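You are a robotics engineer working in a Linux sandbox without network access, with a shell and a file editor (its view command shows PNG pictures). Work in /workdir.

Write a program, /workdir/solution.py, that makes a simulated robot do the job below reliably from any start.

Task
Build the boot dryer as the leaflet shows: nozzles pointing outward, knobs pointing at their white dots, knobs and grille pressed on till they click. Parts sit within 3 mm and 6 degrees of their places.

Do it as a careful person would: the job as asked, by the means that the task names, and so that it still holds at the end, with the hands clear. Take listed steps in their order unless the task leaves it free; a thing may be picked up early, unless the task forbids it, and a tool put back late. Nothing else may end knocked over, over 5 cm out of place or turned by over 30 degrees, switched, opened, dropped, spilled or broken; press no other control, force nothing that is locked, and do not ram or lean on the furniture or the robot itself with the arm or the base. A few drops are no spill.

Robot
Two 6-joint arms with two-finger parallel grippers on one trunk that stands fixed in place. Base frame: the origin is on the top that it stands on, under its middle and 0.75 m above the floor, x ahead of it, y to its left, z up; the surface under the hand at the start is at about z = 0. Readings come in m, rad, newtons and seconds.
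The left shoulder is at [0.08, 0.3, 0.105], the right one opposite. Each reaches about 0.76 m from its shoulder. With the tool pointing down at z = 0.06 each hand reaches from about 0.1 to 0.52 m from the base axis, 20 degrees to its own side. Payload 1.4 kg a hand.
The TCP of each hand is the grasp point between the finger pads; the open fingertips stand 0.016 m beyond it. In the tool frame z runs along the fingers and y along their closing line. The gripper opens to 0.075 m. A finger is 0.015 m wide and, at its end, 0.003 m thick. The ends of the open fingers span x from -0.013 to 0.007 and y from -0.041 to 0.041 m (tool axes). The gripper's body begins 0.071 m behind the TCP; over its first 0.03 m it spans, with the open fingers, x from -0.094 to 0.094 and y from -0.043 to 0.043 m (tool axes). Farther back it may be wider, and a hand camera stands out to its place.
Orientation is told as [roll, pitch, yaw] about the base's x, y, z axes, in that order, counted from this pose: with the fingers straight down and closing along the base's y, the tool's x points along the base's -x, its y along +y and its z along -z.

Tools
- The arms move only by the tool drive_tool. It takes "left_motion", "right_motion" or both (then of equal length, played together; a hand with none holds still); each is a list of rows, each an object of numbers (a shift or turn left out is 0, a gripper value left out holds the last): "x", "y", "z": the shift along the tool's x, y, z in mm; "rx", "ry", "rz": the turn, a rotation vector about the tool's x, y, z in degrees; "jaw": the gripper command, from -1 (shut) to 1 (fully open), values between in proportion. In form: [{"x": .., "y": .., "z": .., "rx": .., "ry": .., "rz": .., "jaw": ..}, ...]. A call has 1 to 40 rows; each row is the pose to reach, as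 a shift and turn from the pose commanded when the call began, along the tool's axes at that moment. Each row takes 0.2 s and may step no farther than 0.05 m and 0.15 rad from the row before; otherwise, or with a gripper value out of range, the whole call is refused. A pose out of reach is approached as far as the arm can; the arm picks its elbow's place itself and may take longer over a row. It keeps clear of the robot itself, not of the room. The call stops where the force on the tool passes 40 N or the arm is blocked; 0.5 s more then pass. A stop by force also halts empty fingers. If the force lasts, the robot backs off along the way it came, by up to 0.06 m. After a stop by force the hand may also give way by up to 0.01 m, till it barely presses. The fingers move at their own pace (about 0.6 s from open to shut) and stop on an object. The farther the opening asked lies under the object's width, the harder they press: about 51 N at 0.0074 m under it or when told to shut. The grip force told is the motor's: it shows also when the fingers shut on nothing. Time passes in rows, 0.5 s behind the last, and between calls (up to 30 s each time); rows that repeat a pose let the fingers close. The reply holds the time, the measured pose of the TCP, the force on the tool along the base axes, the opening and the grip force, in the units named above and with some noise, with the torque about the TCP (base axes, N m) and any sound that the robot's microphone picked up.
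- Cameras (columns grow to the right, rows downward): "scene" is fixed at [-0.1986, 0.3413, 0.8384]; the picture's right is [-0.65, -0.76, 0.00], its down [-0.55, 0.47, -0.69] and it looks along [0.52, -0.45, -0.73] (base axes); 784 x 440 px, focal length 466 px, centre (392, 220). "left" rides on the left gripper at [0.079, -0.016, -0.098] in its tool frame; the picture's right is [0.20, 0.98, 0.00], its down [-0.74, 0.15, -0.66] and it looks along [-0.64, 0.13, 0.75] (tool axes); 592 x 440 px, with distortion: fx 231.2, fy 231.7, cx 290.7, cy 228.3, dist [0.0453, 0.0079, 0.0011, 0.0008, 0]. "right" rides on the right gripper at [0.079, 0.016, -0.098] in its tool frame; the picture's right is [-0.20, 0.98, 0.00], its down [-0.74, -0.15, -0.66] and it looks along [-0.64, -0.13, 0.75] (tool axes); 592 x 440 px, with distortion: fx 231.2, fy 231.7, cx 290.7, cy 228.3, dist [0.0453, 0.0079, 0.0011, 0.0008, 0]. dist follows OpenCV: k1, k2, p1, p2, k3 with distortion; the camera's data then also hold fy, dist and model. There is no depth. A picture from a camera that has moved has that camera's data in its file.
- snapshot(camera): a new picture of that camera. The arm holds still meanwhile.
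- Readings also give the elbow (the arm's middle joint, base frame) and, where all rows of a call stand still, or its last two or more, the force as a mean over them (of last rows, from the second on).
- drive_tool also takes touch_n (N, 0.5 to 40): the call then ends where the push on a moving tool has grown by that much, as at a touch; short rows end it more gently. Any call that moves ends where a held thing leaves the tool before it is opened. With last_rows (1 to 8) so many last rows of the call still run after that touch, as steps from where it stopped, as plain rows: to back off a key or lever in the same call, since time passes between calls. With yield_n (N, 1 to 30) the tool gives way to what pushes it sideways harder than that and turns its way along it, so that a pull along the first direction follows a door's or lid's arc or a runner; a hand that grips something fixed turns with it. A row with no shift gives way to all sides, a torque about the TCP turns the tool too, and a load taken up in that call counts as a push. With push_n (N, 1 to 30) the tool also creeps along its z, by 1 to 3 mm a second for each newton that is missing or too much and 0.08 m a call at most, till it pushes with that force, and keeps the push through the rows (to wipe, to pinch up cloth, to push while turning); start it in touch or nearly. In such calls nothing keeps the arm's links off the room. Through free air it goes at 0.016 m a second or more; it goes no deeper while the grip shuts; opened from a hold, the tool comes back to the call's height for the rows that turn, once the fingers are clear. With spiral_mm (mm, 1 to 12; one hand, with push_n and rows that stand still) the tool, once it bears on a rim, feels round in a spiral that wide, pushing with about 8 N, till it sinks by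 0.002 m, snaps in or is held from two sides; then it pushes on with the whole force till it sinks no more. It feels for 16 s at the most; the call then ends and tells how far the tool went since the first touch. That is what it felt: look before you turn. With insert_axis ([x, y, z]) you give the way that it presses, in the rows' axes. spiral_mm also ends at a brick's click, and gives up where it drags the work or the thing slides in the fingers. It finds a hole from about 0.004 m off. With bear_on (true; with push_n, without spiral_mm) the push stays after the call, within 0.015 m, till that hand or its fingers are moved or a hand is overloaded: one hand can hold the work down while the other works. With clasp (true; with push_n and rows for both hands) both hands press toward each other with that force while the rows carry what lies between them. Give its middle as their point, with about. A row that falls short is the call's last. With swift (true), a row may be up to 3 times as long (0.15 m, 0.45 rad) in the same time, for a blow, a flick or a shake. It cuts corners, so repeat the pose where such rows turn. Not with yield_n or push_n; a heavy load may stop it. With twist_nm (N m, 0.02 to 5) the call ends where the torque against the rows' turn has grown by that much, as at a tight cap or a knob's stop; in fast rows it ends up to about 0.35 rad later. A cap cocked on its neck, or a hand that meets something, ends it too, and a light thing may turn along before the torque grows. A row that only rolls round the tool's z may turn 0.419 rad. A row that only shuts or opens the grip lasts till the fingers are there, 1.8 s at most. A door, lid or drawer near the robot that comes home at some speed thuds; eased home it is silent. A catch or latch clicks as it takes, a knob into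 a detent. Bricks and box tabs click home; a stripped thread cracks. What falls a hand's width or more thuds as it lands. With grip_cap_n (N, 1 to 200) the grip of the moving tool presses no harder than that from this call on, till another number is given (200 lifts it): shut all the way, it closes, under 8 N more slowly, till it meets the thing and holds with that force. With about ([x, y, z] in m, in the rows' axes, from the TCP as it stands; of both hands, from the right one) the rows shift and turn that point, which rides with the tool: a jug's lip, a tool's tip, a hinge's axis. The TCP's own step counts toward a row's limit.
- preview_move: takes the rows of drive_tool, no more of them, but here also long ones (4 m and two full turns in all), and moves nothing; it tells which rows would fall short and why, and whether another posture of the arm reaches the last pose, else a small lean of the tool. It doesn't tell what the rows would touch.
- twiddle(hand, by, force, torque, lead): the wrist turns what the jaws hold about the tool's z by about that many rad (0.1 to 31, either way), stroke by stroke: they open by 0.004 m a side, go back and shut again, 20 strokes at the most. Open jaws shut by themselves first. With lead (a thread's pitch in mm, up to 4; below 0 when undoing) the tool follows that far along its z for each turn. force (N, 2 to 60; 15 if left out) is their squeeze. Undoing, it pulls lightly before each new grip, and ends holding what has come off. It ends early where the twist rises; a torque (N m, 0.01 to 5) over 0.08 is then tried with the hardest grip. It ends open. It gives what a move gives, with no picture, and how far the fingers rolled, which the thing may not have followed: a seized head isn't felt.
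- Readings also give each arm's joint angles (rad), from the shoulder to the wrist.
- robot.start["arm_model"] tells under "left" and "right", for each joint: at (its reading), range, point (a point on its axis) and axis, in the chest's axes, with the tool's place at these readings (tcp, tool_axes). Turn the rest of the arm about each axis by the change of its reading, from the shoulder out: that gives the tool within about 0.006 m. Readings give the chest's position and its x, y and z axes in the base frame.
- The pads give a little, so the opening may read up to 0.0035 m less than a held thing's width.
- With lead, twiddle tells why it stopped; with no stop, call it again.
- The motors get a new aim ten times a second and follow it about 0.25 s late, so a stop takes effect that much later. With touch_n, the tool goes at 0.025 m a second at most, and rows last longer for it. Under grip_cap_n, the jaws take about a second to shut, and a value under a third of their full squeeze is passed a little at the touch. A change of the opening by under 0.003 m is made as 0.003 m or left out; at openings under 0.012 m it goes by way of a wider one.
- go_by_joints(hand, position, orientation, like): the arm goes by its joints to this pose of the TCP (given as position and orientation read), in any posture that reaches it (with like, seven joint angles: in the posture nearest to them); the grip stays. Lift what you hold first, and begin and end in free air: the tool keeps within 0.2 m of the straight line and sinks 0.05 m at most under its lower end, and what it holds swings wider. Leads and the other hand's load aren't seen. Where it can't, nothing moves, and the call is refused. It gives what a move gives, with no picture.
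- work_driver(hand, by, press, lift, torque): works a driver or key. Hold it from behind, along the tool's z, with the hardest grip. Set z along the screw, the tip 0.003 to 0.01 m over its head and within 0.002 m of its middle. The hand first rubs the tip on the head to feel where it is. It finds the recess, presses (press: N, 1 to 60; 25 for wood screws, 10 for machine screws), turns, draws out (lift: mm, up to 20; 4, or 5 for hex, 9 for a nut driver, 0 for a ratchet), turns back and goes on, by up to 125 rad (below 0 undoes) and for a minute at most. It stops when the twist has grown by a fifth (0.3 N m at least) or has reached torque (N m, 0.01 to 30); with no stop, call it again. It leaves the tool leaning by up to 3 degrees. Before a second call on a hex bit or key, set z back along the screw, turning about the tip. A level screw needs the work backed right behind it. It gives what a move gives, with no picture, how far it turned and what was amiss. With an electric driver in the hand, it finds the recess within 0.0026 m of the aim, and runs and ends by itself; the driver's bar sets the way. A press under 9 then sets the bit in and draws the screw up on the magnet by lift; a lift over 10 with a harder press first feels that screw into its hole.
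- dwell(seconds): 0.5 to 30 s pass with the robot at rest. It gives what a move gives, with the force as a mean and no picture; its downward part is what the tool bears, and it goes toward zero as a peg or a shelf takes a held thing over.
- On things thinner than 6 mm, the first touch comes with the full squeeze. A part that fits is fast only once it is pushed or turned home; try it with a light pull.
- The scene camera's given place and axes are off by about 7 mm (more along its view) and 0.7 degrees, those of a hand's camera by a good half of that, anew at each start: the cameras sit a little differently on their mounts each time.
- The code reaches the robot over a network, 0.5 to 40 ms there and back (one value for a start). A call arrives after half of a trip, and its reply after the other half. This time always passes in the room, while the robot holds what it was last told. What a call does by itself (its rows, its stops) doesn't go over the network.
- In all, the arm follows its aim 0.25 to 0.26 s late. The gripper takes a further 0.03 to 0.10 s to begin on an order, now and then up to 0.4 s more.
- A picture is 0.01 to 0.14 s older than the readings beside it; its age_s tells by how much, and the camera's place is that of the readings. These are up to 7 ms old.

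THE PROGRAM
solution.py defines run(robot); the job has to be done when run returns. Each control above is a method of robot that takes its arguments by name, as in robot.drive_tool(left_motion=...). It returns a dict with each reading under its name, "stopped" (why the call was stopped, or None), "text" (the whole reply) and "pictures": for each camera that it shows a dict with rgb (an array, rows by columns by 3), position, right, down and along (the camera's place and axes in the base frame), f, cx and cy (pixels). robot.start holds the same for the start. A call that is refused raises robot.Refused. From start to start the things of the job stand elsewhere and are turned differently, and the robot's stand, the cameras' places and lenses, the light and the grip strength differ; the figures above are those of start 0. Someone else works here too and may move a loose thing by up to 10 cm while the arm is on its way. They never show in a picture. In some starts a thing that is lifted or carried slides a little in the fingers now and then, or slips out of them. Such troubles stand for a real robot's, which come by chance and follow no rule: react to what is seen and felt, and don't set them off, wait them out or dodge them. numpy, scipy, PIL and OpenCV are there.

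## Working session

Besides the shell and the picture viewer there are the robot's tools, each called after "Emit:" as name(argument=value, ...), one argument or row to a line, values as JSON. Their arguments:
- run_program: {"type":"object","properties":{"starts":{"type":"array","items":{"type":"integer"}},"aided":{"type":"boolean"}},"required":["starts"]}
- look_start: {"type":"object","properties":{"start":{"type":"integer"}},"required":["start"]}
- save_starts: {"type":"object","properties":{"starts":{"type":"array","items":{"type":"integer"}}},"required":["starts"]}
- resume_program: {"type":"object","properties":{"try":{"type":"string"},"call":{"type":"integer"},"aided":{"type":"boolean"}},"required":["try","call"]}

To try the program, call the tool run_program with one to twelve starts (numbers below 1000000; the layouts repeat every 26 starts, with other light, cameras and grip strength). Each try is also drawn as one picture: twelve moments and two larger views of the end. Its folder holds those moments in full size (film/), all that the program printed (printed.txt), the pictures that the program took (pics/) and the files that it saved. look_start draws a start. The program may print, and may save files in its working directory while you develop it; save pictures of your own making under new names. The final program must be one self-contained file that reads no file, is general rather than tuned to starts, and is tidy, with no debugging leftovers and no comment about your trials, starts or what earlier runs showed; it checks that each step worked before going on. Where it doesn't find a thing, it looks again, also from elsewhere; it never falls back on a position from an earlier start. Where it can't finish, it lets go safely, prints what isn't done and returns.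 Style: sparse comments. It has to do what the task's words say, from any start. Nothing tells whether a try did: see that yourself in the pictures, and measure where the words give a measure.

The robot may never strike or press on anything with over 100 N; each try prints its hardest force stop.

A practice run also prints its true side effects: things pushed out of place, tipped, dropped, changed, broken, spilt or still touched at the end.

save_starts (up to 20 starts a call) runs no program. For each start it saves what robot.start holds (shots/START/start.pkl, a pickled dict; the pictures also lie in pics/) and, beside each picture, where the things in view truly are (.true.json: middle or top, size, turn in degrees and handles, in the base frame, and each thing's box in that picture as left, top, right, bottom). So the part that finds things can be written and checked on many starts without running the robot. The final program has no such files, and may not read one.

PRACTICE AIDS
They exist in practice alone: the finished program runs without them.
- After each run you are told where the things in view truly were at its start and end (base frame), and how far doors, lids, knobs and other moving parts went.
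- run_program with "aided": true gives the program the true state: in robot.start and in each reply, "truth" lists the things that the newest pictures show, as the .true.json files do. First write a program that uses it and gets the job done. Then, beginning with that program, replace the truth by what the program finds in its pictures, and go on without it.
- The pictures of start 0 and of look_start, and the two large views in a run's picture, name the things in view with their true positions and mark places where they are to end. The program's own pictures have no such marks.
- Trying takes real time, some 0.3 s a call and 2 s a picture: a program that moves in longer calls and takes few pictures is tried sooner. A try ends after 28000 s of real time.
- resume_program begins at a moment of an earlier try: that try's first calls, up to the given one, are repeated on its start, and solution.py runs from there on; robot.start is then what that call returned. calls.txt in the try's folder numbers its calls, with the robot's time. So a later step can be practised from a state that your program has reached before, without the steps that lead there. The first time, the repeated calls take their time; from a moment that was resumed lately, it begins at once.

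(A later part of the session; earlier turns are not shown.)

```bash
cd /workdir; cat src/60_parts.py src/65_scene.py
```

```text
# ---------------------------------------------------------------- the parts and the leaflet's steps

AZIMUTHS, TILTS = np.meshgrid(np.arange(36) * 10 * DEG, np.arange(-29, 31) * 6 * DEG, indexing='ij')


class Hold:
    """The grips, by azimuth and tilt, that pinch a part across a width at a point (mm) in its x-z plane.

    Flat faces take the azimuth `facing` or its opposite, within a tolerance (degrees).
    """

    def __init__(self, shape, width, height, facing=0, tolerance=90, x=0):
        self.width, self.point = width * MM, np.array([x, 0, height]) * MM
        top = shape.corners[:, 2].max()
        self.opening = min(OPEN, self.width + 0.026)
        self.parting = OPEN if top > 0.06 else min(OPEN, self.width + 0.014)
        self.pad = (0.012 if height < 20 else 0.008) * Z
        self.grips = pointing(np.tile(self.point, AZIMUTHS.shape + (1,)), AZIMUTHS, TILTS) @ shift(-self.pad)
        balls = hand_balls('left', self.width)
        room = distance(shape.blocks, apply(self.grips, balls[:, :3])) - balls[:, 3]
        self.allowed = (room > np.where(balls[:, 2] < -0.07, 0.013, -0.002)).all(-1)
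        self.standing = (apply(self.grips, balls[:, :3])[..., 2] - balls[:, 3]).min(-1) > 0.001
        self.depth = top - self.point[2] + 0.012
        askew = np.abs(wrap(AZIMUTHS - facing * DEG, np.pi))
        self.allowed &= askew < (tolerance + 1) * DEG
        self.cost = 0.008 * np.abs(TILTS - 12 * DEG) + (0.02 * askew if tolerance < 90 else 0)


class Kind:
    """turns tells how many yaws of the part look alike; push is the force that sends it home."""

    def __init__(self, name, shape, colour, turns, push, *holds, swivels=False):
        self.name, self.shape, self.colour, self.turns, self.push = name, shape, colour, turns, push
        shape.colour = colour
        self.holds, self.swivels = [Hold(shape, *hold) for hold in holds], swivels
        self.rests = [np.eye(4)]
        self.inside, around = shape.probes(0.72), shape.probes(1, 0.016)
        self.around = around[distance(shape.blocks, around) > 0.012]

    def yaws(self, rest):
        """The headings at which the part looks different in a rest."""
        turns = self.turns if abs(rest[2, 2]) > 0.9 else 1
        return np.arange(0, 359 / turns, 15) * DEG

    def like(self, old, new):
        """A new pose, with the old one's turn about the part's axis where that doesn't show."""
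        return new @ turn(2, -heading(inv(old) @ new)) if self.turns == 36 else new

    def spun(self, pose):
        """A pose turned about the part's own axis, in steps through all its different looks."""
        return pose @ turn(2, self.yaws(np.eye(4)))


BOOT_SHAPE = nozzle_shape([(3.37, 51), (11.1, 63.5), (40.05, 86.05)], 0)
SHOE_SHAPE = nozzle_shape([(3.53, 45.2), (9.3, 53.4), (34.4, 69.7)], 8.8)

CEDAR = Kind('cedar block', cedar_shape(), 'brown', 2, 6, (14, 38, 0, 0), (40, 38, 90, 30))
FILTER = Kind('filter', filter_shape(), 'green', 2, 6, (6, 19.9, 0, 0), (47.6, 8))
GRILLE = Kind('grille', grille_shape(), 'white', 36, 25, (59.6, 12))
HEAT_KNOB = Kind('heat knob', knob_shape(14.3, 13.2, 12.8), 'red', 1, 25, (28.8, 10))
TIMER_KNOB = Kind('timer knob', knob_shape(16.9, 16.1, 15.3), 'black', 1, 25, (34, 10))
CUP = Kind('drip cup', cup_shape(), 'blue', 36, 5, (60, 8))
TUBE = Kind('air tube', tube_shape(94.7, 19.1, 18.2), 'white', 36, 6, (38, 50))
EXTENSION = Kind('extension', tube_shape(72, 18.8, 18.7), 'blue', 36, 6, (38, 32))
BOOT = Kind('boot nozzle', BOOT_SHAPE, 'black', 1, 4, (37.5, 20), (36, 40, 0, 40, 2), swivels=True)
SHOE = Kind('shoe nozzle', SHOE_SHAPE, 'orange', 1, 4, (37.5, 22), (37.5, 12), swivels=True)


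@dataclass(eq=False)
class Part:
    kind: Kind
    pose: np.ndarray
    place: 'Place' = None

    @property
    def blocks(self):
        return self.kind.shape.blocks_at(self.pose)


@dataclass(eq=False)
class Place:
    """Where a part belongs in the dryer's frame, and the height of its foot as it starts to go on."""
    kind: Kind
    x: float
    y: float
    seat: float
    entry: float
    yaw: float = 0.0
    below: 'Place' = None
    part: Part = None
    tries: int = 0
    done: bool = False

    def pose(self, z=None):
        return standing(self.x * MM, self.y * MM, self.yaw, (self.seat if z is None else z) * MM)


def leaflet_steps():
    left = np.pi / 2
    cups = [Place(CUP, x, y, DECK, SPIGOT_TOP) for x, y in SPIGOTS]
    tubes = [Place(TUBE, cup.x, cup.y, DECK + 14, SPIGOT_TOP, below=cup) for cup in cups]

    def on(kind, below, shoulder):
        seat = below.seat + shoulder
        return Place(kind, below.x, below.y, seat, seat + 20, np.sign(below.y) * left, below)

    extensions = [on(EXTENSION, tube, 75) for tube in tubes[:2]]
    well = Place(FILTER, WELL_X, 0, 38, 56, left)
    return [[Place(CEDAR, SLOT_X, 0, 28.5, DECK, left), well],
            [Place(GRILLE, WELL_X, 0, DECK, 58, below=well)],
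            [Place(HEAT_KNOB, HEAT_X, 0, DECK, 57, left), Place(TIMER_KNOB, TIMER_X, 0, DECK, 57, left)],
            cups, tubes, extensions,
            [on(BOOT, extension, 52) for extension in extensions],
            [on(SHOE, tube, 75) for tube in tubes[2:]]]


# ---------------------------------------------------------------- planning

PARKED = np.array([0, -0.7, 1.75, 1.15, 0, 0])
LOOK_HEIGHT = 0.13


def backed_off(tools, by, level=False):
    """Tool poses drawn back, half way between straight up and along the fingers, or else nearly level."""
    away = np.cross(Z, tools[..., :3, 1]) + 0.1 * Z if level else unit(Z - tools[..., :3, 2])
    return shift(away * np.asarray(by)[..., None]) @ tools


def overlook(tools, level=False):
    return backed_off(tools, np.maximum(1.05 * (LOOK_HEIGHT - tools[..., 2, 3]), 0.06), level)


def raised(tools, rise):
    return shift(rise * Z) @ tools


@dataclass
class Move:
    """One carry of a part: the arm, its grip, and the pose to reach, on the table or in the dryer's frame."""
    score: float
    part: Part
    hand: str
    hold: Hold
    grip: np.ndarray
    target: np.ndarray
    place: Place = None
    held: np.ndarray = None
    gripped: np.ndarray = None


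def best_of(moves):
    return max((move for move in moves if move and move.score > 0), key=lambda move: move.score, default=None)


def merit(hold, take, give):
    """Favours room at both ends and upright fingers."""
    least = np.minimum(take, give)
    return np.where(least > 0.002, 0.06 + least.clip(None, 0.015) + 0.2 * (take + give) - hold.cost, -1)


class Planner:
    """Knows what stands where, and chooses grips that have room both at the start and at the goal."""

    def __init__(self, calibration, arms):
        self.calibration, self.arms = calibration, arms
        self.parts, self.room, self.leaflet = [], {}, None
        self.banned = {hand: [] for hand in arms}
        self.keep_off, self.swivel = KEEP_OFF, False
        self.rng = np.random.default_rng(0)

    def blocks(self, hand, without=(), other_parked=True):
        """Everything but the table and the dryer."""
        other = next(arm for arm in self.arms.values() if arm.hand != hand)
        frames = self.calibration.frames(other.hand, PARKED if other_parked else other.q)
        centres, radii = Space(self.calibration, other.hand, [], OPEN).balls(frames)
        blocks = [slab(centre - r, centre + r, r) for centre, r in zip(centres, radii) if r > 0.01]
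        return sum([part.blocks for part in self.parts if part not in without] + list(self.room.values()), blocks)

    def space(self, hand, gap, part=None, held=None):
        """The free space of a hand that holds part at pose held in the tool frame, or nothing."""
        probes = np.zeros((0, 3)) if held is None else apply(held, part.kind.shape.probes())
        blocks = self.blocks(hand, [part], False) + DRYER.blocks_at(self.calibration.dryer) + [TABLE]
        return Space(self.calibration, hand, blocks, gap, probes)

    def rate(self, hand, hold, gap, blocks, floor, tools, wanted, lifts, level=False):
        """The least room, among blocks and to the joints' limits, as each wanted tool pose is raised or left."""
        arm, balls = self.arms[hand], hand_balls(hand, gap)
        height = (tools[..., 2, :3] @ balls[:, :3].T - balls[:, 3]).min(-1) + tools[..., 2, 3] - floor
        wanted = wanted & (height > -0.002)
        for tool in self.banned[hand]:
            wanted &= norm(((tools - tool) * [1, 1, 1, 15]).reshape(wanted.shape + (-1,))) > 0.3
        tools, score = tools[wanted], np.full(wanted.shape, -1.0)
        postures = [arm.joints(raised(tools, lift)) for lift in lifts]
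        room = np.min([(joint_room(hand, q) - 0.035) / 6 for q in postures], 0)
        room[room < -0.002] = -1
        room = np.minimum(room, np.maximum(1.5 * height, 6 * height - 0.006)[wanted])
        ways_out = [backed_off(tools, 0.025, level), backed_off(tools, 0.045, level), overlook(tools, level)]
        for away in ways_out + [raised(tools, 0.04)] * (floor == 0):
            postures.append(arm.joints(away))
            way = (self.calibration.tool(hand, postures[-1]) - tools)[:, :3, 3]
            slips_off = (np.abs((way * tools[:, :3, 1]).sum(1)) < (gap - hold.width) / 2 - 0.003) | (way[:, 2] > hold.depth)
            meant = (away - tools)[:, :3, 3]
            room[~(slips_off & ((way * meant).sum(1) > 0.4 * norm(meant) ** 2))] = -1
        space = Space(self.calibration, hand, blocks, gap, keep_off=self.keep_off)
        for q in postures:
            live = room > -0.005
            room[live] = np.minimum(room[live], space.clearance(q[live]))
        score[wanted] = room
        return score

    def rate_on_table(self, hand, hold, tools, wanted, *without):
        blocks = self.blocks(hand, without) + DRYER.blocks_at(self.calibration.dryer)
        return self.rate(hand, hold, hold.opening, blocks, 0, tools, wanted & (tools[..., 2, 2] < -0.4), [0])

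    def rate_on_dryer(self, hand, hold, tools, wanted, place, *without, levels=(False, True)):
        dryer, depth = self.calibration.dryer, (place.entry - place.seat) * MM
        blocks = self.blocks(hand, [*without, place.below and place.below.part])
        blocks += [block for block in DRYER.blocks_at(dryer)[2:] if norm((block[0] - dryer @ place.pose())[:2, 3]) > MM]
        wanted = wanted & (tools[..., 2, 0] < 0.3) & (tools[..., 2, 2] < 0.2)
        lifts = [0] if place.part else [0, depth, depth + 0.016]
        return np.max([self.rate(hand, hold, hold.parting, blocks, DECK * MM, tools, wanted, lifts, level)
                       for level in levels if place.kind.swivels or not level], 0)

    def room_at(self, move, tool, place, levels=(False, True)):
        if place:
            return self.rate_on_dryer(move.hand, move.hold, tool[None], True, place, move.part, levels=levels)[0]
        return self.rate_on_table(move.hand, move.hold, tool[None], True, move.part)[0]

    def leaves_level(self, move, tool):
        """Whether the hand had better come to and leave a seated nozzle on the level."""
        place = move.part.place
        if not place or not place.kind.swivels:
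            return False
        return self.room_at(move, tool, place, [False]) < min(0.006, self.room_at(move, tool, place, [True]))

    def retarget(self, move):
        """Turns the goal to the nearest yaw that will do and has room for the grip as it really is."""
        kind = move.part.kind
        angles = wrap(np.linspace(0, 2 * np.pi, 36 if kind.swivels else kind.turns, endpoint=False))
        tools = self.calibration.dryer @ move.target @ turn(2, angles) @ inv(move.held)
        room = self.rate_on_dryer(move.hand, move.hold, tools, True, move.place, move.part)
        if room.max() < -0.003:
            raise Failed(f'the {kind.name} has shifted too far in the fingers')
        enough = 0.001 if kind.swivels else 0.008
        move.target = move.target @ turn(2, angles[np.argmax(room.clip(None, enough) - 0.002 * np.abs(angles))])

    def rate_take(self, hand, hold, part, *without):
        """Scores of the grips on a loose part; low where the camera would not see it."""
        tools = part.pose @ hold.grips
        score = self.rate_on_table(hand, hold, tools, hold.allowed, part, *without)
        good = score > 0.003
        eyes = (np.array([overlook(tools[good]), backed_off(tools[good], 0.037)]) @ MOUNT[hand])[..., :3, 3]
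        rays = between(apply(part.pose, hold.point[None]), eyes, 10)
        hidden = distance(self.blocks(hand, [part, *without]), rays).min((0, 1)) < 0.003
        score[good] = np.where(hidden, 0.003, score[good])
        return score

    def rate_give(self, hand, hold, place):
        """Scores of the grips at a place, each for the best of the yaws that will do, and those yaws."""
        swivel = self.swivel and place.kind.swivels
        tools = self.calibration.dryer @ place.pose() @ hold.grips
        score = self.rate_on_dryer(hand, hold, tools, hold.allowed | swivel, place)
        steps = np.arange(-17, 19) if swivel else np.arange(0, 36, 36 // place.kind.turns)
        rolled = np.array([np.roll(score, -k, 0) for k in steps])
        if swivel:
            rolled = rolled.clip(None, 0.015) * (1 - np.abs(steps) / 24)[:, None, None]
        return np.where(hold.allowed, rolled.max(0), -1), steps[rolled.argmax(0)] * 10 * DEG

    def direct(self, parts, places):
        """Pairs the parts with the places; gives the easiest move of the best pairing, or None."""
        moves = {}
        for hand, hold in itertools.product(self.arms, places[0].kind.holds):
            takes = {part: self.rate_take(hand, hold, part) for part in parts}
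            for place in places if any(take.max() > 0 for take in takes.values()) else ():
                give, yaws = self.rate_give(hand, hold, place)
                for part, take in takes.items():
                    score = merit(hold, take, give)
                    k = np.unravel_index(score.argmax(), score.shape)
                    move = Move(score[k], part, hand, hold, hold.grips[k], place.pose() @ turn(2, yaws[k]), place)
                    moves[part, place] = best_of([move, moves.get((part, place))])
        orders = itertools.permutations(places + [None] * (len(parts) - len(places)))
        pairings = [list(filter(None, map(moves.get, zip(parts, order)))) for order in orders]
        return best_of(max(pairings, key=lambda pairing: sum(move.score for move in pairing)))

    def reseat(self, place):
        """The move that turns a part on its seat the farthest toward its proper yaw."""
        dryer, part, moves = self.calibration.dryer, place.part, []
        off = wrap(heading(dryer @ place.pose()) - heading(part.pose), 2 * np.pi / place.kind.turns)
        start = inv(dryer) @ standing(*(dryer @ place.pose())[:2, 3], heading(part.pose), place.seat * MM)
        for hand, hold in itertools.product(self.arms, place.kind.holds):
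            score = self.rate_on_dryer(hand, hold, dryer @ start @ hold.grips, True, place, part)
            least = np.where(hold.allowed, score, -1)
            for k in range(1, int(abs(off) / DEG / 10) + 2):
                least = np.minimum(least, np.roll(score, -k * int(np.sign(off)), 0))
                best = merit(hold, least, least)
                target = start @ turn(2, np.clip(off, -10 * k * DEG, 10 * k * DEG))
                moves.append(Move(best.max() * k, part, hand, hold, hold.grips[best == best.max()][0], target, place))
        return best_of(moves)

    def free_spots(self, part, count):
        """Upright poses on the table with room all round."""
        size = np.abs(part.kind.shape.corners[:, :2]).max()
        spots = self.rng.uniform(self.bounds[0] + [0.1, 0.07, 0.012], self.bounds[1] - [0.1, 0.07, -0.012], (4000, 3))
        blocks = self.blocks('left', [part]) + STAND + DRYER.blocks_at(self.calibration.dryer)
        spots = spots[distance(blocks, spots, 0.1) > size + 0.025][:count]
        return shift(spots * [1, 1, 0]) @ turn(2, self.rng.uniform(-np.pi, np.pi, len(spots)))

    def at_spots(self, hand, hold, score, spots, part):
        """For each spot the best of some grips that have this score elsewhere, and the room at both ends."""
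        best = np.where(hold.standing, merit(hold, score, score), -1).ravel()
        good = np.flatnonzero(best > 0)
        if not len(good) or not len(spots):
            return np.full(len(spots), -1.0), spots
        good = good[np.argsort(self.rng.uniform(0, 0.01, len(good)) - best[good])[:12]]
        grips = hold.grips.reshape(-1, 4, 4)[good]
        there = self.rate_on_table(hand, hold, spots[:, None] @ grips, True, part)
        both = np.minimum(there, score.ravel()[good]) + 0.1 * there
        return both.max(1), grips[both.argmax(1)]

    def relay(self, part, places, spots=None):
        """The best move of a part to a free spot from which it can go straight to one of the places, if any."""
        options = list(itertools.product(self.arms, part.kind.holds))
        takes = [self.rate_take(hand, hold, part) for hand, hold in options]
        if np.max(takes) < 0.002:
            return None
        spots = self.free_spots(part, 600) if spots is None else spots
        gives = [np.max([self.rate_give(hand, hold, place)[0] for place in places], 0) for hand, hold in options]
        onward = np.max([self.at_spots(*option, give, spots, part)[0] for option, give in zip(options, gives)], 0)
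        spots, onward, moves = spots[onward > 0.007], onward[onward > 0.007], []
        for (hand, hold), take in zip(options, takes) if len(spots) else ():
            score, grips = self.at_spots(hand, hold, take, spots, part)
            way = norm(spots[:, :3, 3] - part.pose[:3, 3])
            score = np.where(score > 0.002, np.minimum(score, onward) + 0.3 * (score + onward) + 0.01 * (1.5 - way), -1)
            moves.append(Move(score.max(), part, hand, hold, grips[score.argmax()], spots[score.argmax()]))
        return best_of(moves)

    def unblock(self, part, places):
        """The best move of a neighbour that keeps the fingers from a part; places are all those still open."""
        near = [other for other in self.parts
                if other is not part and not other.place and norm((other.pose - part.pose)[:3, 3]) < 0.17]
        options = list(itertools.product(self.arms, part.kind.holds))

        def room(*group):
            return max(self.rate_take(*option, part, *group).max() for option in options)

        groups = [*itertools.combinations(near, 1), *itertools.combinations(near, 2)] if room() < 0.004 else []
        for other in (other for group in groups if room(*group) > 0.004 for other in group):
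            spots = self.free_spots(other, 800)
            spots = spots[norm(spots[:, :3, 3] - part.pose[:3, 3]) > 0.18]
            move = self.relay(other, [place for place in places if place.kind is other.kind], spots)
            if move:
                return move
        return None

    def options(self, places, later):
        """Moves toward filling these places, the simplest first; None where a way is shut."""
        for place in places:
            if place.part:
                yield self.reseat(place)
        places = [place for place in places if not place.part]
        for kind in dict.fromkeys(place.kind for place in places):
            parts = [part for part in self.parts if part.kind is kind and not part.place]
            free = [place for place in places if place.kind is kind]
            if kind.swivels:
                self.swivel = False
                free = [min(free, key=lambda place: sum((self.rate_give(hand, kind.holds[0], place)[0] > 0).sum()
                                                        for hand in self.arms))]
            for self.swivel in (False, True)[:1 + kind.swivels]:
                yield self.direct(parts, free)
                yield best_of(self.relay(part, free) for part in parts)
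            self.swivel = True
            yield best_of(self.unblock(part, later) for part in parts)

    def choose(self, places, later):
        for self.keep_off in (KEEP_OFF, KEEP_OFF - 0.005, KEEP_OFF - 0.012):
            for move in filter(None, self.options(places, later)):
                return move
        return None
```

```bash
cd /workdir; cat src/70_finding.py src/80_survey.py
```

```text
# ---------------------------------------------------------------- finding things

CELL = 0.005
FLOOR = grid(np.arange(-0.1, 0.9, CELL), np.arange(-1, 0.9, CELL), [0.0])[:, :, 0]


def worth(colour):
    """What each label tells about a point being inside a thing of this colour."""
    table = np.zeros(len(LABEL), np.float32)
    table[[LABEL['wood'], LABEL[colour]]] = -2, 1
    return table


def table_bounds(views):
    """The lowest and the highest corner of the table top."""
    wood = np.any([view.lookup(view.labels, FLOOR, LABEL['unseen']) == LABEL['wood'] for view in views], 0)
    cells = FLOOR[cv2.morphologyEx(wood.astype(np.uint8), cv2.MORPH_OPEN, np.ones((7, 7))) > 0]
    if len(cells) < 2000:
        raise Failed('the table is not in sight')
    low, high = np.percentile(cells, [0.1, 99.9], 0)
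    return np.array([low, np.maximum(high, SHOULDER['left'][:3, 3] * Y + 0.05 * Y)])


def likeliest(views, colour, points, places, bias=0):
    """Of many places (x, y, yaw) of a big thing, the one where its points show its colour best."""
    poses = shift(places * [1, 1, 0]) @ turn(2, places[:, 2])
    points = apply(poses, points)
    score = sum(worth(colour)[view.lookup(view.labels, points, LABEL['unseen'])].mean(1) for view in views)
    return poses[np.argmax(score / len(views) + bias)]


def dryer_by_colour(view, guess, doubt):
    steps = np.linspace(-1, 1, 31) * min(3 * doubt, 0.25)
    places = grid(steps, steps, np.arange(-5, 6) * min(7 * DEG, doubt)).reshape(-1, 3)
    deck = grid(np.linspace(-110, 110, 6), np.linspace(-125, 125, 6), [DECK]).reshape(-1, 3) * MM
    bias = -0.03 * (norm(places[:, :2]) / doubt) ** 2
    return likeliest([view], 'black', deck, places + [*guess[:2, 3], heading(guess)], bias)


def find_leaflet(views, dryer):
    """The leaflet stands at the front of the bright patch behind the dryer where no wood shows."""
    x, y = dryer[:2, 3]
    places = grid(x + np.arange(0.1, 0.36, 0.008), y + np.arange(-0.25, 0.25, 0.01), np.arange(-2, 3) * 4 * DEG)
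    places = places.reshape(-1, 3)
    face = apply(LEAFLET.blocks[0][0], grid([-1], np.linspace(-0.97, 0.97, 11), [-0.97, -0.8, -0.5]).reshape(-1, 3)
                 * LEAFLET.blocks[0][1])
    pose = likeliest(views, 'white', face, places, -2 * places[:, 0])
    sights = [(view, inv(view.pose), [(DRYER, inv(view.pose) @ dryer)]) for view in views]
    return fit(LEAFLET, pose, spread_of([0.015, 0.015, 0.001], 0.003, 0.05), sights, (14, 10, 6, 4, 3))


class Evidence:
    """For each colour, how well the pictures agree that a point over the table is in an unknown thing."""

    LEVEL = 0.01

    def __init__(self, views, bounds, known):
        """known lists the shape, the pose and the colours of things that are accounted for."""
        self.low = bounds[0] + [0, 0, self.LEVEL / 2]
        axes = [np.arange(a, b, CELL) for a, b in zip(*bounds[:, :2])] + [np.arange(self.low[2], 0.1, self.LEVEL)]
        self.points = grid(*axes)
        self.votes = np.zeros((len(LABEL),) + self.points.shape[:3], np.float32)
        for view in views:
            labels = view.labels.copy()
            for shape, pose, colours in known:
                outline = np.zeros_like(labels)
                view.paint(outline, shape, inv(view.pose) @ pose, 1)
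                outline = cv2.dilate(outline, np.ones((5, 5), np.uint8)) > 0
                labels[outline & np.isin(labels, [LABEL[colour] for colour in colours])] = LABEL['unseen']
            weight = 1 / (0.5 + (norm(self.points[:, :, :1] - view.pose[:3, 3]) / 0.35) ** 2)
            seen = view.lookup(labels, self.points, LABEL['unseen'])
            for label, votes in enumerate(self.votes[:-1]):
                votes += weight * (seen == label)

    def peaks(self, kind, rests, count, blocks):
        """The best few poses for a part in any of its rests: its colour within it and free air round it."""
        total = self.votes.sum(0) + 0.3
        coloured = np.tensordot(worth(kind.colour), self.votes, 1) / total
        empty = np.minimum((4 * self.votes[LABEL['wood']] + 0.3) / total - 1, 0)
        nx, ny, nz = total.shape
        poses = [turn(2, yaw) @ rest for rest in rests for yaw in kind.yaws(rest)]
        scores = np.zeros((len(poses), nx, ny), np.float32)
        for volume, probes in ((coloured, kind.inside), (empty, kind.around)):
            volume = np.pad(volume, ((24, 24), (24, 24), (0, 0)), 'edge')
            for score, pose in zip(scores, poses):
                cells = np.rint(apply(pose, probes) / [CELL, CELL, self.LEVEL] + [24, 24, -0.5]).astype(int)
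                cells = cells[(cells[:, 2] >= 0) & (cells[:, 2] < nz)]
                for i, j, k in cells:
                    score += volume[i:i + nx, j:j + ny, k] / len(cells)
        floor, found = self.points[:, :, 0], []
        best = np.where(distance(blocks, floor) > 0.012, scores.max(0), -3)
        for _ in range(count):
            i, j = np.unravel_index(best.argmax(), best.shape)
            found.append((best[i, j], shift(floor[i, j] * [1, 1, 0]) @ poses[scores[:, i, j].argmax()]))
            best[norm(floor - floor[i, j]) < 0.035] = -3
        return found


def shown_share(view, shape, T, blockers):
    """The share of a shape's edges that nothing hides and that lie in the picture."""
    eye = inv(T)[:3, 3]
    points, _, _, shown = shape.edges(eye)
    return len(visible_edges(view, shape, T, blockers)[0]) / (1 + (~shape.hides(eye, points[shown])).sum())


def confirm(shape, poses, views, others):
    """The best of some poses, fitted to the pictures that show it largest, and the share of edges that match."""
    middle, sights = apply(poses[0], shape.middle[None]), []
    for view in sorted(views, key=lambda view: norm(middle[0] - view.pose[:3, 3]) / view.focal[0]):
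        if len(sights) < 4 and view.lookup(view.free, middle, 0)[0]:
            blockers = [(other, inv(view.pose) @ there) for other, there in others]
            if shown_share(view, shape, inv(view.pose) @ poses[0], blockers) > 0.35:
                sights.append((view, inv(view.pose), blockers))
    if not sights:
        return poses[0], 0
    trials = [[fit(shape, pose, on_table(pose, 0.004, 0.15), [sight], (6, 4, 3, 2)) for sight in sights] for pose in poses]
    fits = max(trials, key=lambda fits: sum(found.score for found in fits))
    twist = np.average([to_twist(inv(fits[0].pose) @ found.pose) for found in fits], 0,
                       [found.hits * found.share ** 2 + 1e-6 for found in fits])
    return fits[0].pose @ from_twist(twist), np.mean(sorted(found.share for found in fits)[-2:])


def on_table(pose, position, yaw):
    """The spread of a thing that may have slid and turned on the table."""
    A = adjoint(inv(pose) @ shift(pose[:3, 3]))
    return A @ spread_of([position, position, 0.0012], 0.003, yaw) @ A.T


# ---------------------------------------------------------------- looking round

class Surveyor(Planner):
    """Moves the arms through free space and keeps the picture of the room up to date."""

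    def __init__(self, robot):
        calibration = Calibration()
        super().__init__(calibration, {hand: Arm(robot, hand, calibration) for hand in SHOULDER})
        self.robot = robot
        self.views, self.latest, self.lost_at = [], {}, None

    def go(self, arm, goal, gap=None, part=None, held=None):
        """Takes the hand through free air to a posture."""
        if np.isnan(goal).any():
            raise Failed('a pose is out of reach')
        for _ in range(2):
            if arm.adrift:
                arm.anchor()
            for via in self.space(arm.hand, max(arm.gap, gap or 0), part, held).route(arm.q, goal):
                stopped = arm.follow([via], gap=gap)
                if part:
                    self.feel(arm, part)
                if stopped or np.abs(arm.q - via).max() > 0.04:
                    arm.adrift = True
                    break
            else:
                return
        raise Failed('the arm was held up')

    def feel(self, arm, part):
        """Makes sure that a part is still between the fingers."""
        if arm.gap < 0.002:
            self.lose(part, arm.tool[:3, 3])
            raise Failed(f'the {part.kind.name} slipped out of the fingers')

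    def lose(self, part, near):
        self.parts.remove(part)
        self.lost_at = near * [1, 1, 0]
        if part.place:
            part.place.part, part.place.done = None, False

    def park(self, arm):
        if np.abs(arm.q - PARKED).max() > 0.05:
            self.go(arm, PARKED)

    def make_way(self, arm):
        for other in self.arms.values():
            if other is not arm:
                self.park(other)

    def look(self, camera):
        view = View(camera, self.robot.snapshot(camera=camera)['pictures'][camera])
        if camera in self.arms:
            arm, T = self.arms[camera], inv(self.calibration.mount(camera))
            view.q, view.way = solve_joints(SHOULDER[camera], view.read @ inv(MOUNT[camera])), arm.way.copy()
            view.paint(view.free, PALM, T, 0)
            for side, finger in FINGERS.items():
                view.paint(view.free, finger, T @ shift(side * arm.gap / 2 * Y), 0)
            view.free = cv2.erode(view.free, np.ones((7, 7) if camera in self.latest else (25, 25), np.uint8))
        view.pose = self.calibration.camera(view)[0]
        self.latest[camera] = view
        return view

    def in_the_way(self, view, *without):
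        return [(part.kind.shape, inv(view.pose) @ part.pose) for part in self.parts if part not in without]

    def sight(self, view, blockers=()):
        """Fits the dryer to a picture and learns from it; tells whether it was there."""
        calibration = self.calibration
        T, J, jitter = calibration.expect(view, calibration.dryer, True)
        spread = J @ calibration.cov @ J.T + jitter
        doubt = np.sqrt(spread.diagonal()[:3].max())
        guesses = [(T, spread)]
        if doubt > 0.012 and view.camera != 'scene':
            dark = inv(view.pose) @ dryer_by_colour(view, calibration.dryer, doubt)
            guesses = [(dark, spread_of([0.01, 0.01, 0.015], 0.04, 0.06))] + guesses * int(doubt < 0.04)
        best = max((search_fit(DRYER, view, *guess, self.rng, blockers) for guess in guesses), key=lambda f: f.score)
        if best.share < 0.38 or best.count < 100:
            return False
        calibration.add(view, best.pose, best.information)
        view.pose = calibration.camera(view)[0]
        return True

    def lookouts(self, arm, places, yaws, tilts):
        """The postures with good room among those that point the fingers like this."""
        q = arm.joints(pointing(places, yaws, tilts))
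        q = q[joint_room(arm.hand, q) > 0.06]
        return q[self.space(arm.hand, OPEN).clearance(q) > 0.024]

    def calibrate(self, arm, count=8):
        """Looks at the dryer from the postures that teach the most about the arm."""
        calibration, n = self.calibration, 2500
        self.make_way(arm)
        seen = 0
        for attempt in range(2 * count):
            centre = calibration.dryer[:3, 3]
            places = centre + self.rng.uniform([-0.2, -0.25, 0.135], [0.06, 0.25, 0.26], (n, 3))
            toward = centre + 0.08 * X - places
            yaws = np.arctan2(toward[:, 1], toward[:, 0]) + self.rng.uniform(-0.6, 0.6, n)
            q = self.lookouts(arm, places, yaws, self.rng.uniform(0, 40 * DEG, n))
            x, y, depth = (inv(calibration.tool(arm.hand, q) @ MOUNT[arm.hand]) @ [*centre[:2], 0.05, 1]).T[:3]
            good = (np.abs(x / depth) < 0.5) & (np.abs(y / depth + 0.275) < 0.275)
            if not good.any():
                break
            gain = (depth - 2 * np.abs(x) + self.rng.normal(0, 0.03 * attempt, len(x)))[good]
            if seen:
                gain = [calibration.doubt(arm.hand, posture) for posture in q[good][:120]]
            self.go(arm, q[good][np.argmax(gain)], OPEN)
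            view = self.look(arm.hand)
            if self.sight(view):
                self.views.append(view)
                self.guard_leaflet()
                seen += 1
                if seen == count:
                    return
        if seen < count - 3:
            raise Failed('the dryer is not in sight')

    def guard_leaflet(self):
        """Until the leaflet is found, keeps clear of wherever it might stand."""
        if self.leaflet is None:
            behind = standing(self.calibration.dryer[0, 3] + 0.15, 0) @ turn(1, 20 * DEG)
            T, half, corner = slab([0, -0.6, 0], [0.3, 0.6, 0.31])
            self.room['leaflet'] = [(behind @ T, half, corner)]

    def fence(self, views):
        """Walls rise behind and to the right of the table; other things stand beyond its left edge."""
        self.bounds = (_, right, _), (back, left, _) = table_bounds(views)
        self.room['walls'] = [slab([-1, -2, 0], [2, right, 1]), slab([back, -2, 0], [2, 2, 1]),
                              slab([0.1, left + 0.03, 0], [2, 2, 0.27])]

    def prepare(self):
        self.fence([View('scene', self.robot.start['pictures']['scene'])])
        self.room['unknown'] = [slab([-1, -1, 0], [1, 1, 0.1])]
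        self.guard_leaflet()
        for arm in self.arms.values():
            arm.follow([arm.q - [0, 0.25, 0, 0, 0, 0]])
        for arm in self.arms.values():
            self.park(arm)
        for hand in ('right', 'left'):
            self.calibrate(self.arms[hand])
        self.park(self.arms['left'])
        scene = self.look('scene')
        if self.sight(scene):
            self.views.append(scene)
        for view in self.views:
            view.pose = self.calibration.camera(view)[0]
        found = find_leaflet(self.views, self.calibration.dryer)
        if found.share > 0.15:
            self.leaflet = found.pose
            self.room['leaflet'] = LEAFLET.blocks_at(found.pose)

    def coverage(self, view, pose, cells):
        """How well a camera at this pose would show each cell."""
        view = copy.copy(view)
        view.pose, eye = pose, pose[:3, 3]
        away = norm(cells - eye)
        shown = view.lookup(view.free, cells, 0) * np.clip(1.7 - away / 0.35, 0.3 * (eye[2] > 0.5), 1) * eye[2] / away
        for shape, T in [(DRYER, self.calibration.dryer)] + [(LEAFLET, self.leaflet)] * (self.leaflet is not None):
            back = inv(T)
            shown[shown > 0] *= ~shape.hides(apply(back, eye[None])[0], apply(back, cells[shown > 0]))
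        return shown

    def look_round(self, count, near=None, doubtful=()):
        """Adds the pictures that show most of what the others don't: near a point, or of doubtful cells."""
        cells = FLOOR[::4, ::4].reshape(-1, 3)
        cells = cells[((cells > self.bounds[0]) & (cells < self.bounds[1]))[:, :2].all(1) & (distance(STAND, cells) > 0.02)]
        need = np.clip(0.7 + 8 * cells[:, 0], 0.1, 1) if near is None else 0.01 + np.exp(-(norm(cells - near) / 0.15) ** 2)
        for view in self.views:
            need *= 1 - 0.7 * self.coverage(view, view.pose, cells + 0.008 * Z)
        if len(doubtful):
            cells, need = np.r_[cells, doubtful[::12]], np.r_[need, np.full(len(doubtful[::12]), need.max() / 2)]
        cells = cells + 0.008 * Z
        options, n = [], 1200
        for hand, arm in self.arms.items():
            swing = self.rng.uniform(-2.3, 2.3, n)
            places = SHOULDER[hand][:3, 3] + self.rng.uniform(0.15, 0.5, (n, 1)) * turn(2, swing)[:, :3, 0]
            places[:, 2] = self.rng.uniform(0.14, 0.26, n)
            for q in self.lookouts(arm, places, swing + self.rng.uniform(-1.5, 1.5, n), self.rng.uniform(-0.3, 0.4, n))[:120]:
                pose = self.calibration.tool(hand, q) @ self.calibration.mount(hand)
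                options.append((hand, q, self.coverage(self.latest[hand], pose, cells)))
        chosen = []
        for _ in range(min(count, len(options))):
            chosen.append(options.pop(np.argmax([shown @ need for _, _, shown in options])))
            need *= 1 - 0.7 * chosen[-1][2]
        for hand, q, _ in sorted(chosen, key=lambda option: (option[0], option[1][0])):
            try:
                self.make_way(self.arms[hand])
                self.go(self.arms[hand], q, OPEN)
            except Failed:
                continue
            self.views.append(self.look(hand))

    def missing(self):
        kinds = [place.kind for step in leaflet_steps() for place in step]
        for part in self.parts:
            kinds.remove(part.kind)
        return kinds

    def detect(self, fallen=False):
        """Adds the missing parts that the pictures show; gives the cells that they leave in doubt."""
        fixed = [(DRYER, self.calibration.dryer, ['black'])]
        blocks = DRYER.blocks_at(self.calibration.dryer) + self.room['walls']
        blocks += [(T, half + 0.016, corner) for T, half, corner in STAND]
        if self.leaflet is not None:
            fixed.append((LEAFLET, self.leaflet, ['white', 'black']))
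            T, half, corner = slab([0, -0.2, 0], [0.4, 0.2, 1])
            blocks.append((self.leaflet @ T, half, corner))
        known = fixed + [(part.kind.shape, part.pose, [part.kind.colour]) for part in self.parts]
        evidence, others = Evidence(self.views, self.bounds, known), [thing[:2] for thing in known]
        missing, offers = self.missing(), []
        for kind in dict.fromkeys(missing):
            for rest in kind.rests if fallen else kind.rests[:1]:
                for score, pose in evidence.peaks(kind, [rest], missing.count(kind) + 2, blocks):
                    if score > 0.05:
                        pose, share = confirm(kind.shape, [pose], self.views, others)
                        offers.append((score + 2 * share, Part(kind, pose)))
        for merit, part in sorted(offers, key=lambda offer: -offer[0]):
            taken = [block for other in self.parts for block in other.blocks]
            if merit > 0.9 and part.kind in self.missing() and distance(taken, apply(part.pose, part.kind.inside)).min() > 0:
                if part.kind.turns < 36 and lean(part.pose) < 0.3:
                    part.pose = confirm(part.kind.shape, part.kind.spun(part.pose), self.views, others)[0]
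                self.parts.append(part)
        floor = evidence.points[:, :, 0] * [1, 1, 0]
        blocks += [block for part in self.parts for block in part.blocks]
        return floor[(evidence.votes[LABEL['wood'], :, :, 0] < 0.1) & (distance(blocks, floor) > 0.015)]

    def search(self):
        """Looks until all parts are found, keeping the hands above any that aren't."""
        near, self.lost_at = self.lost_at, None
        self.room['unknown'] = [slab([-1, -1, 0], [1, 1, 0.1])]
        try:
            self.look_round(*((10,) if near is None else (2, near)))
            for attempt in range(5):
                doubtful = self.detect(near is not None or attempt > 2)
                if not self.missing() or attempt == 4:
                    break
                self.look_round(3, near if attempt < 1 else None, doubtful)
        finally:
            self.views = []
            del self.room['unknown']
```

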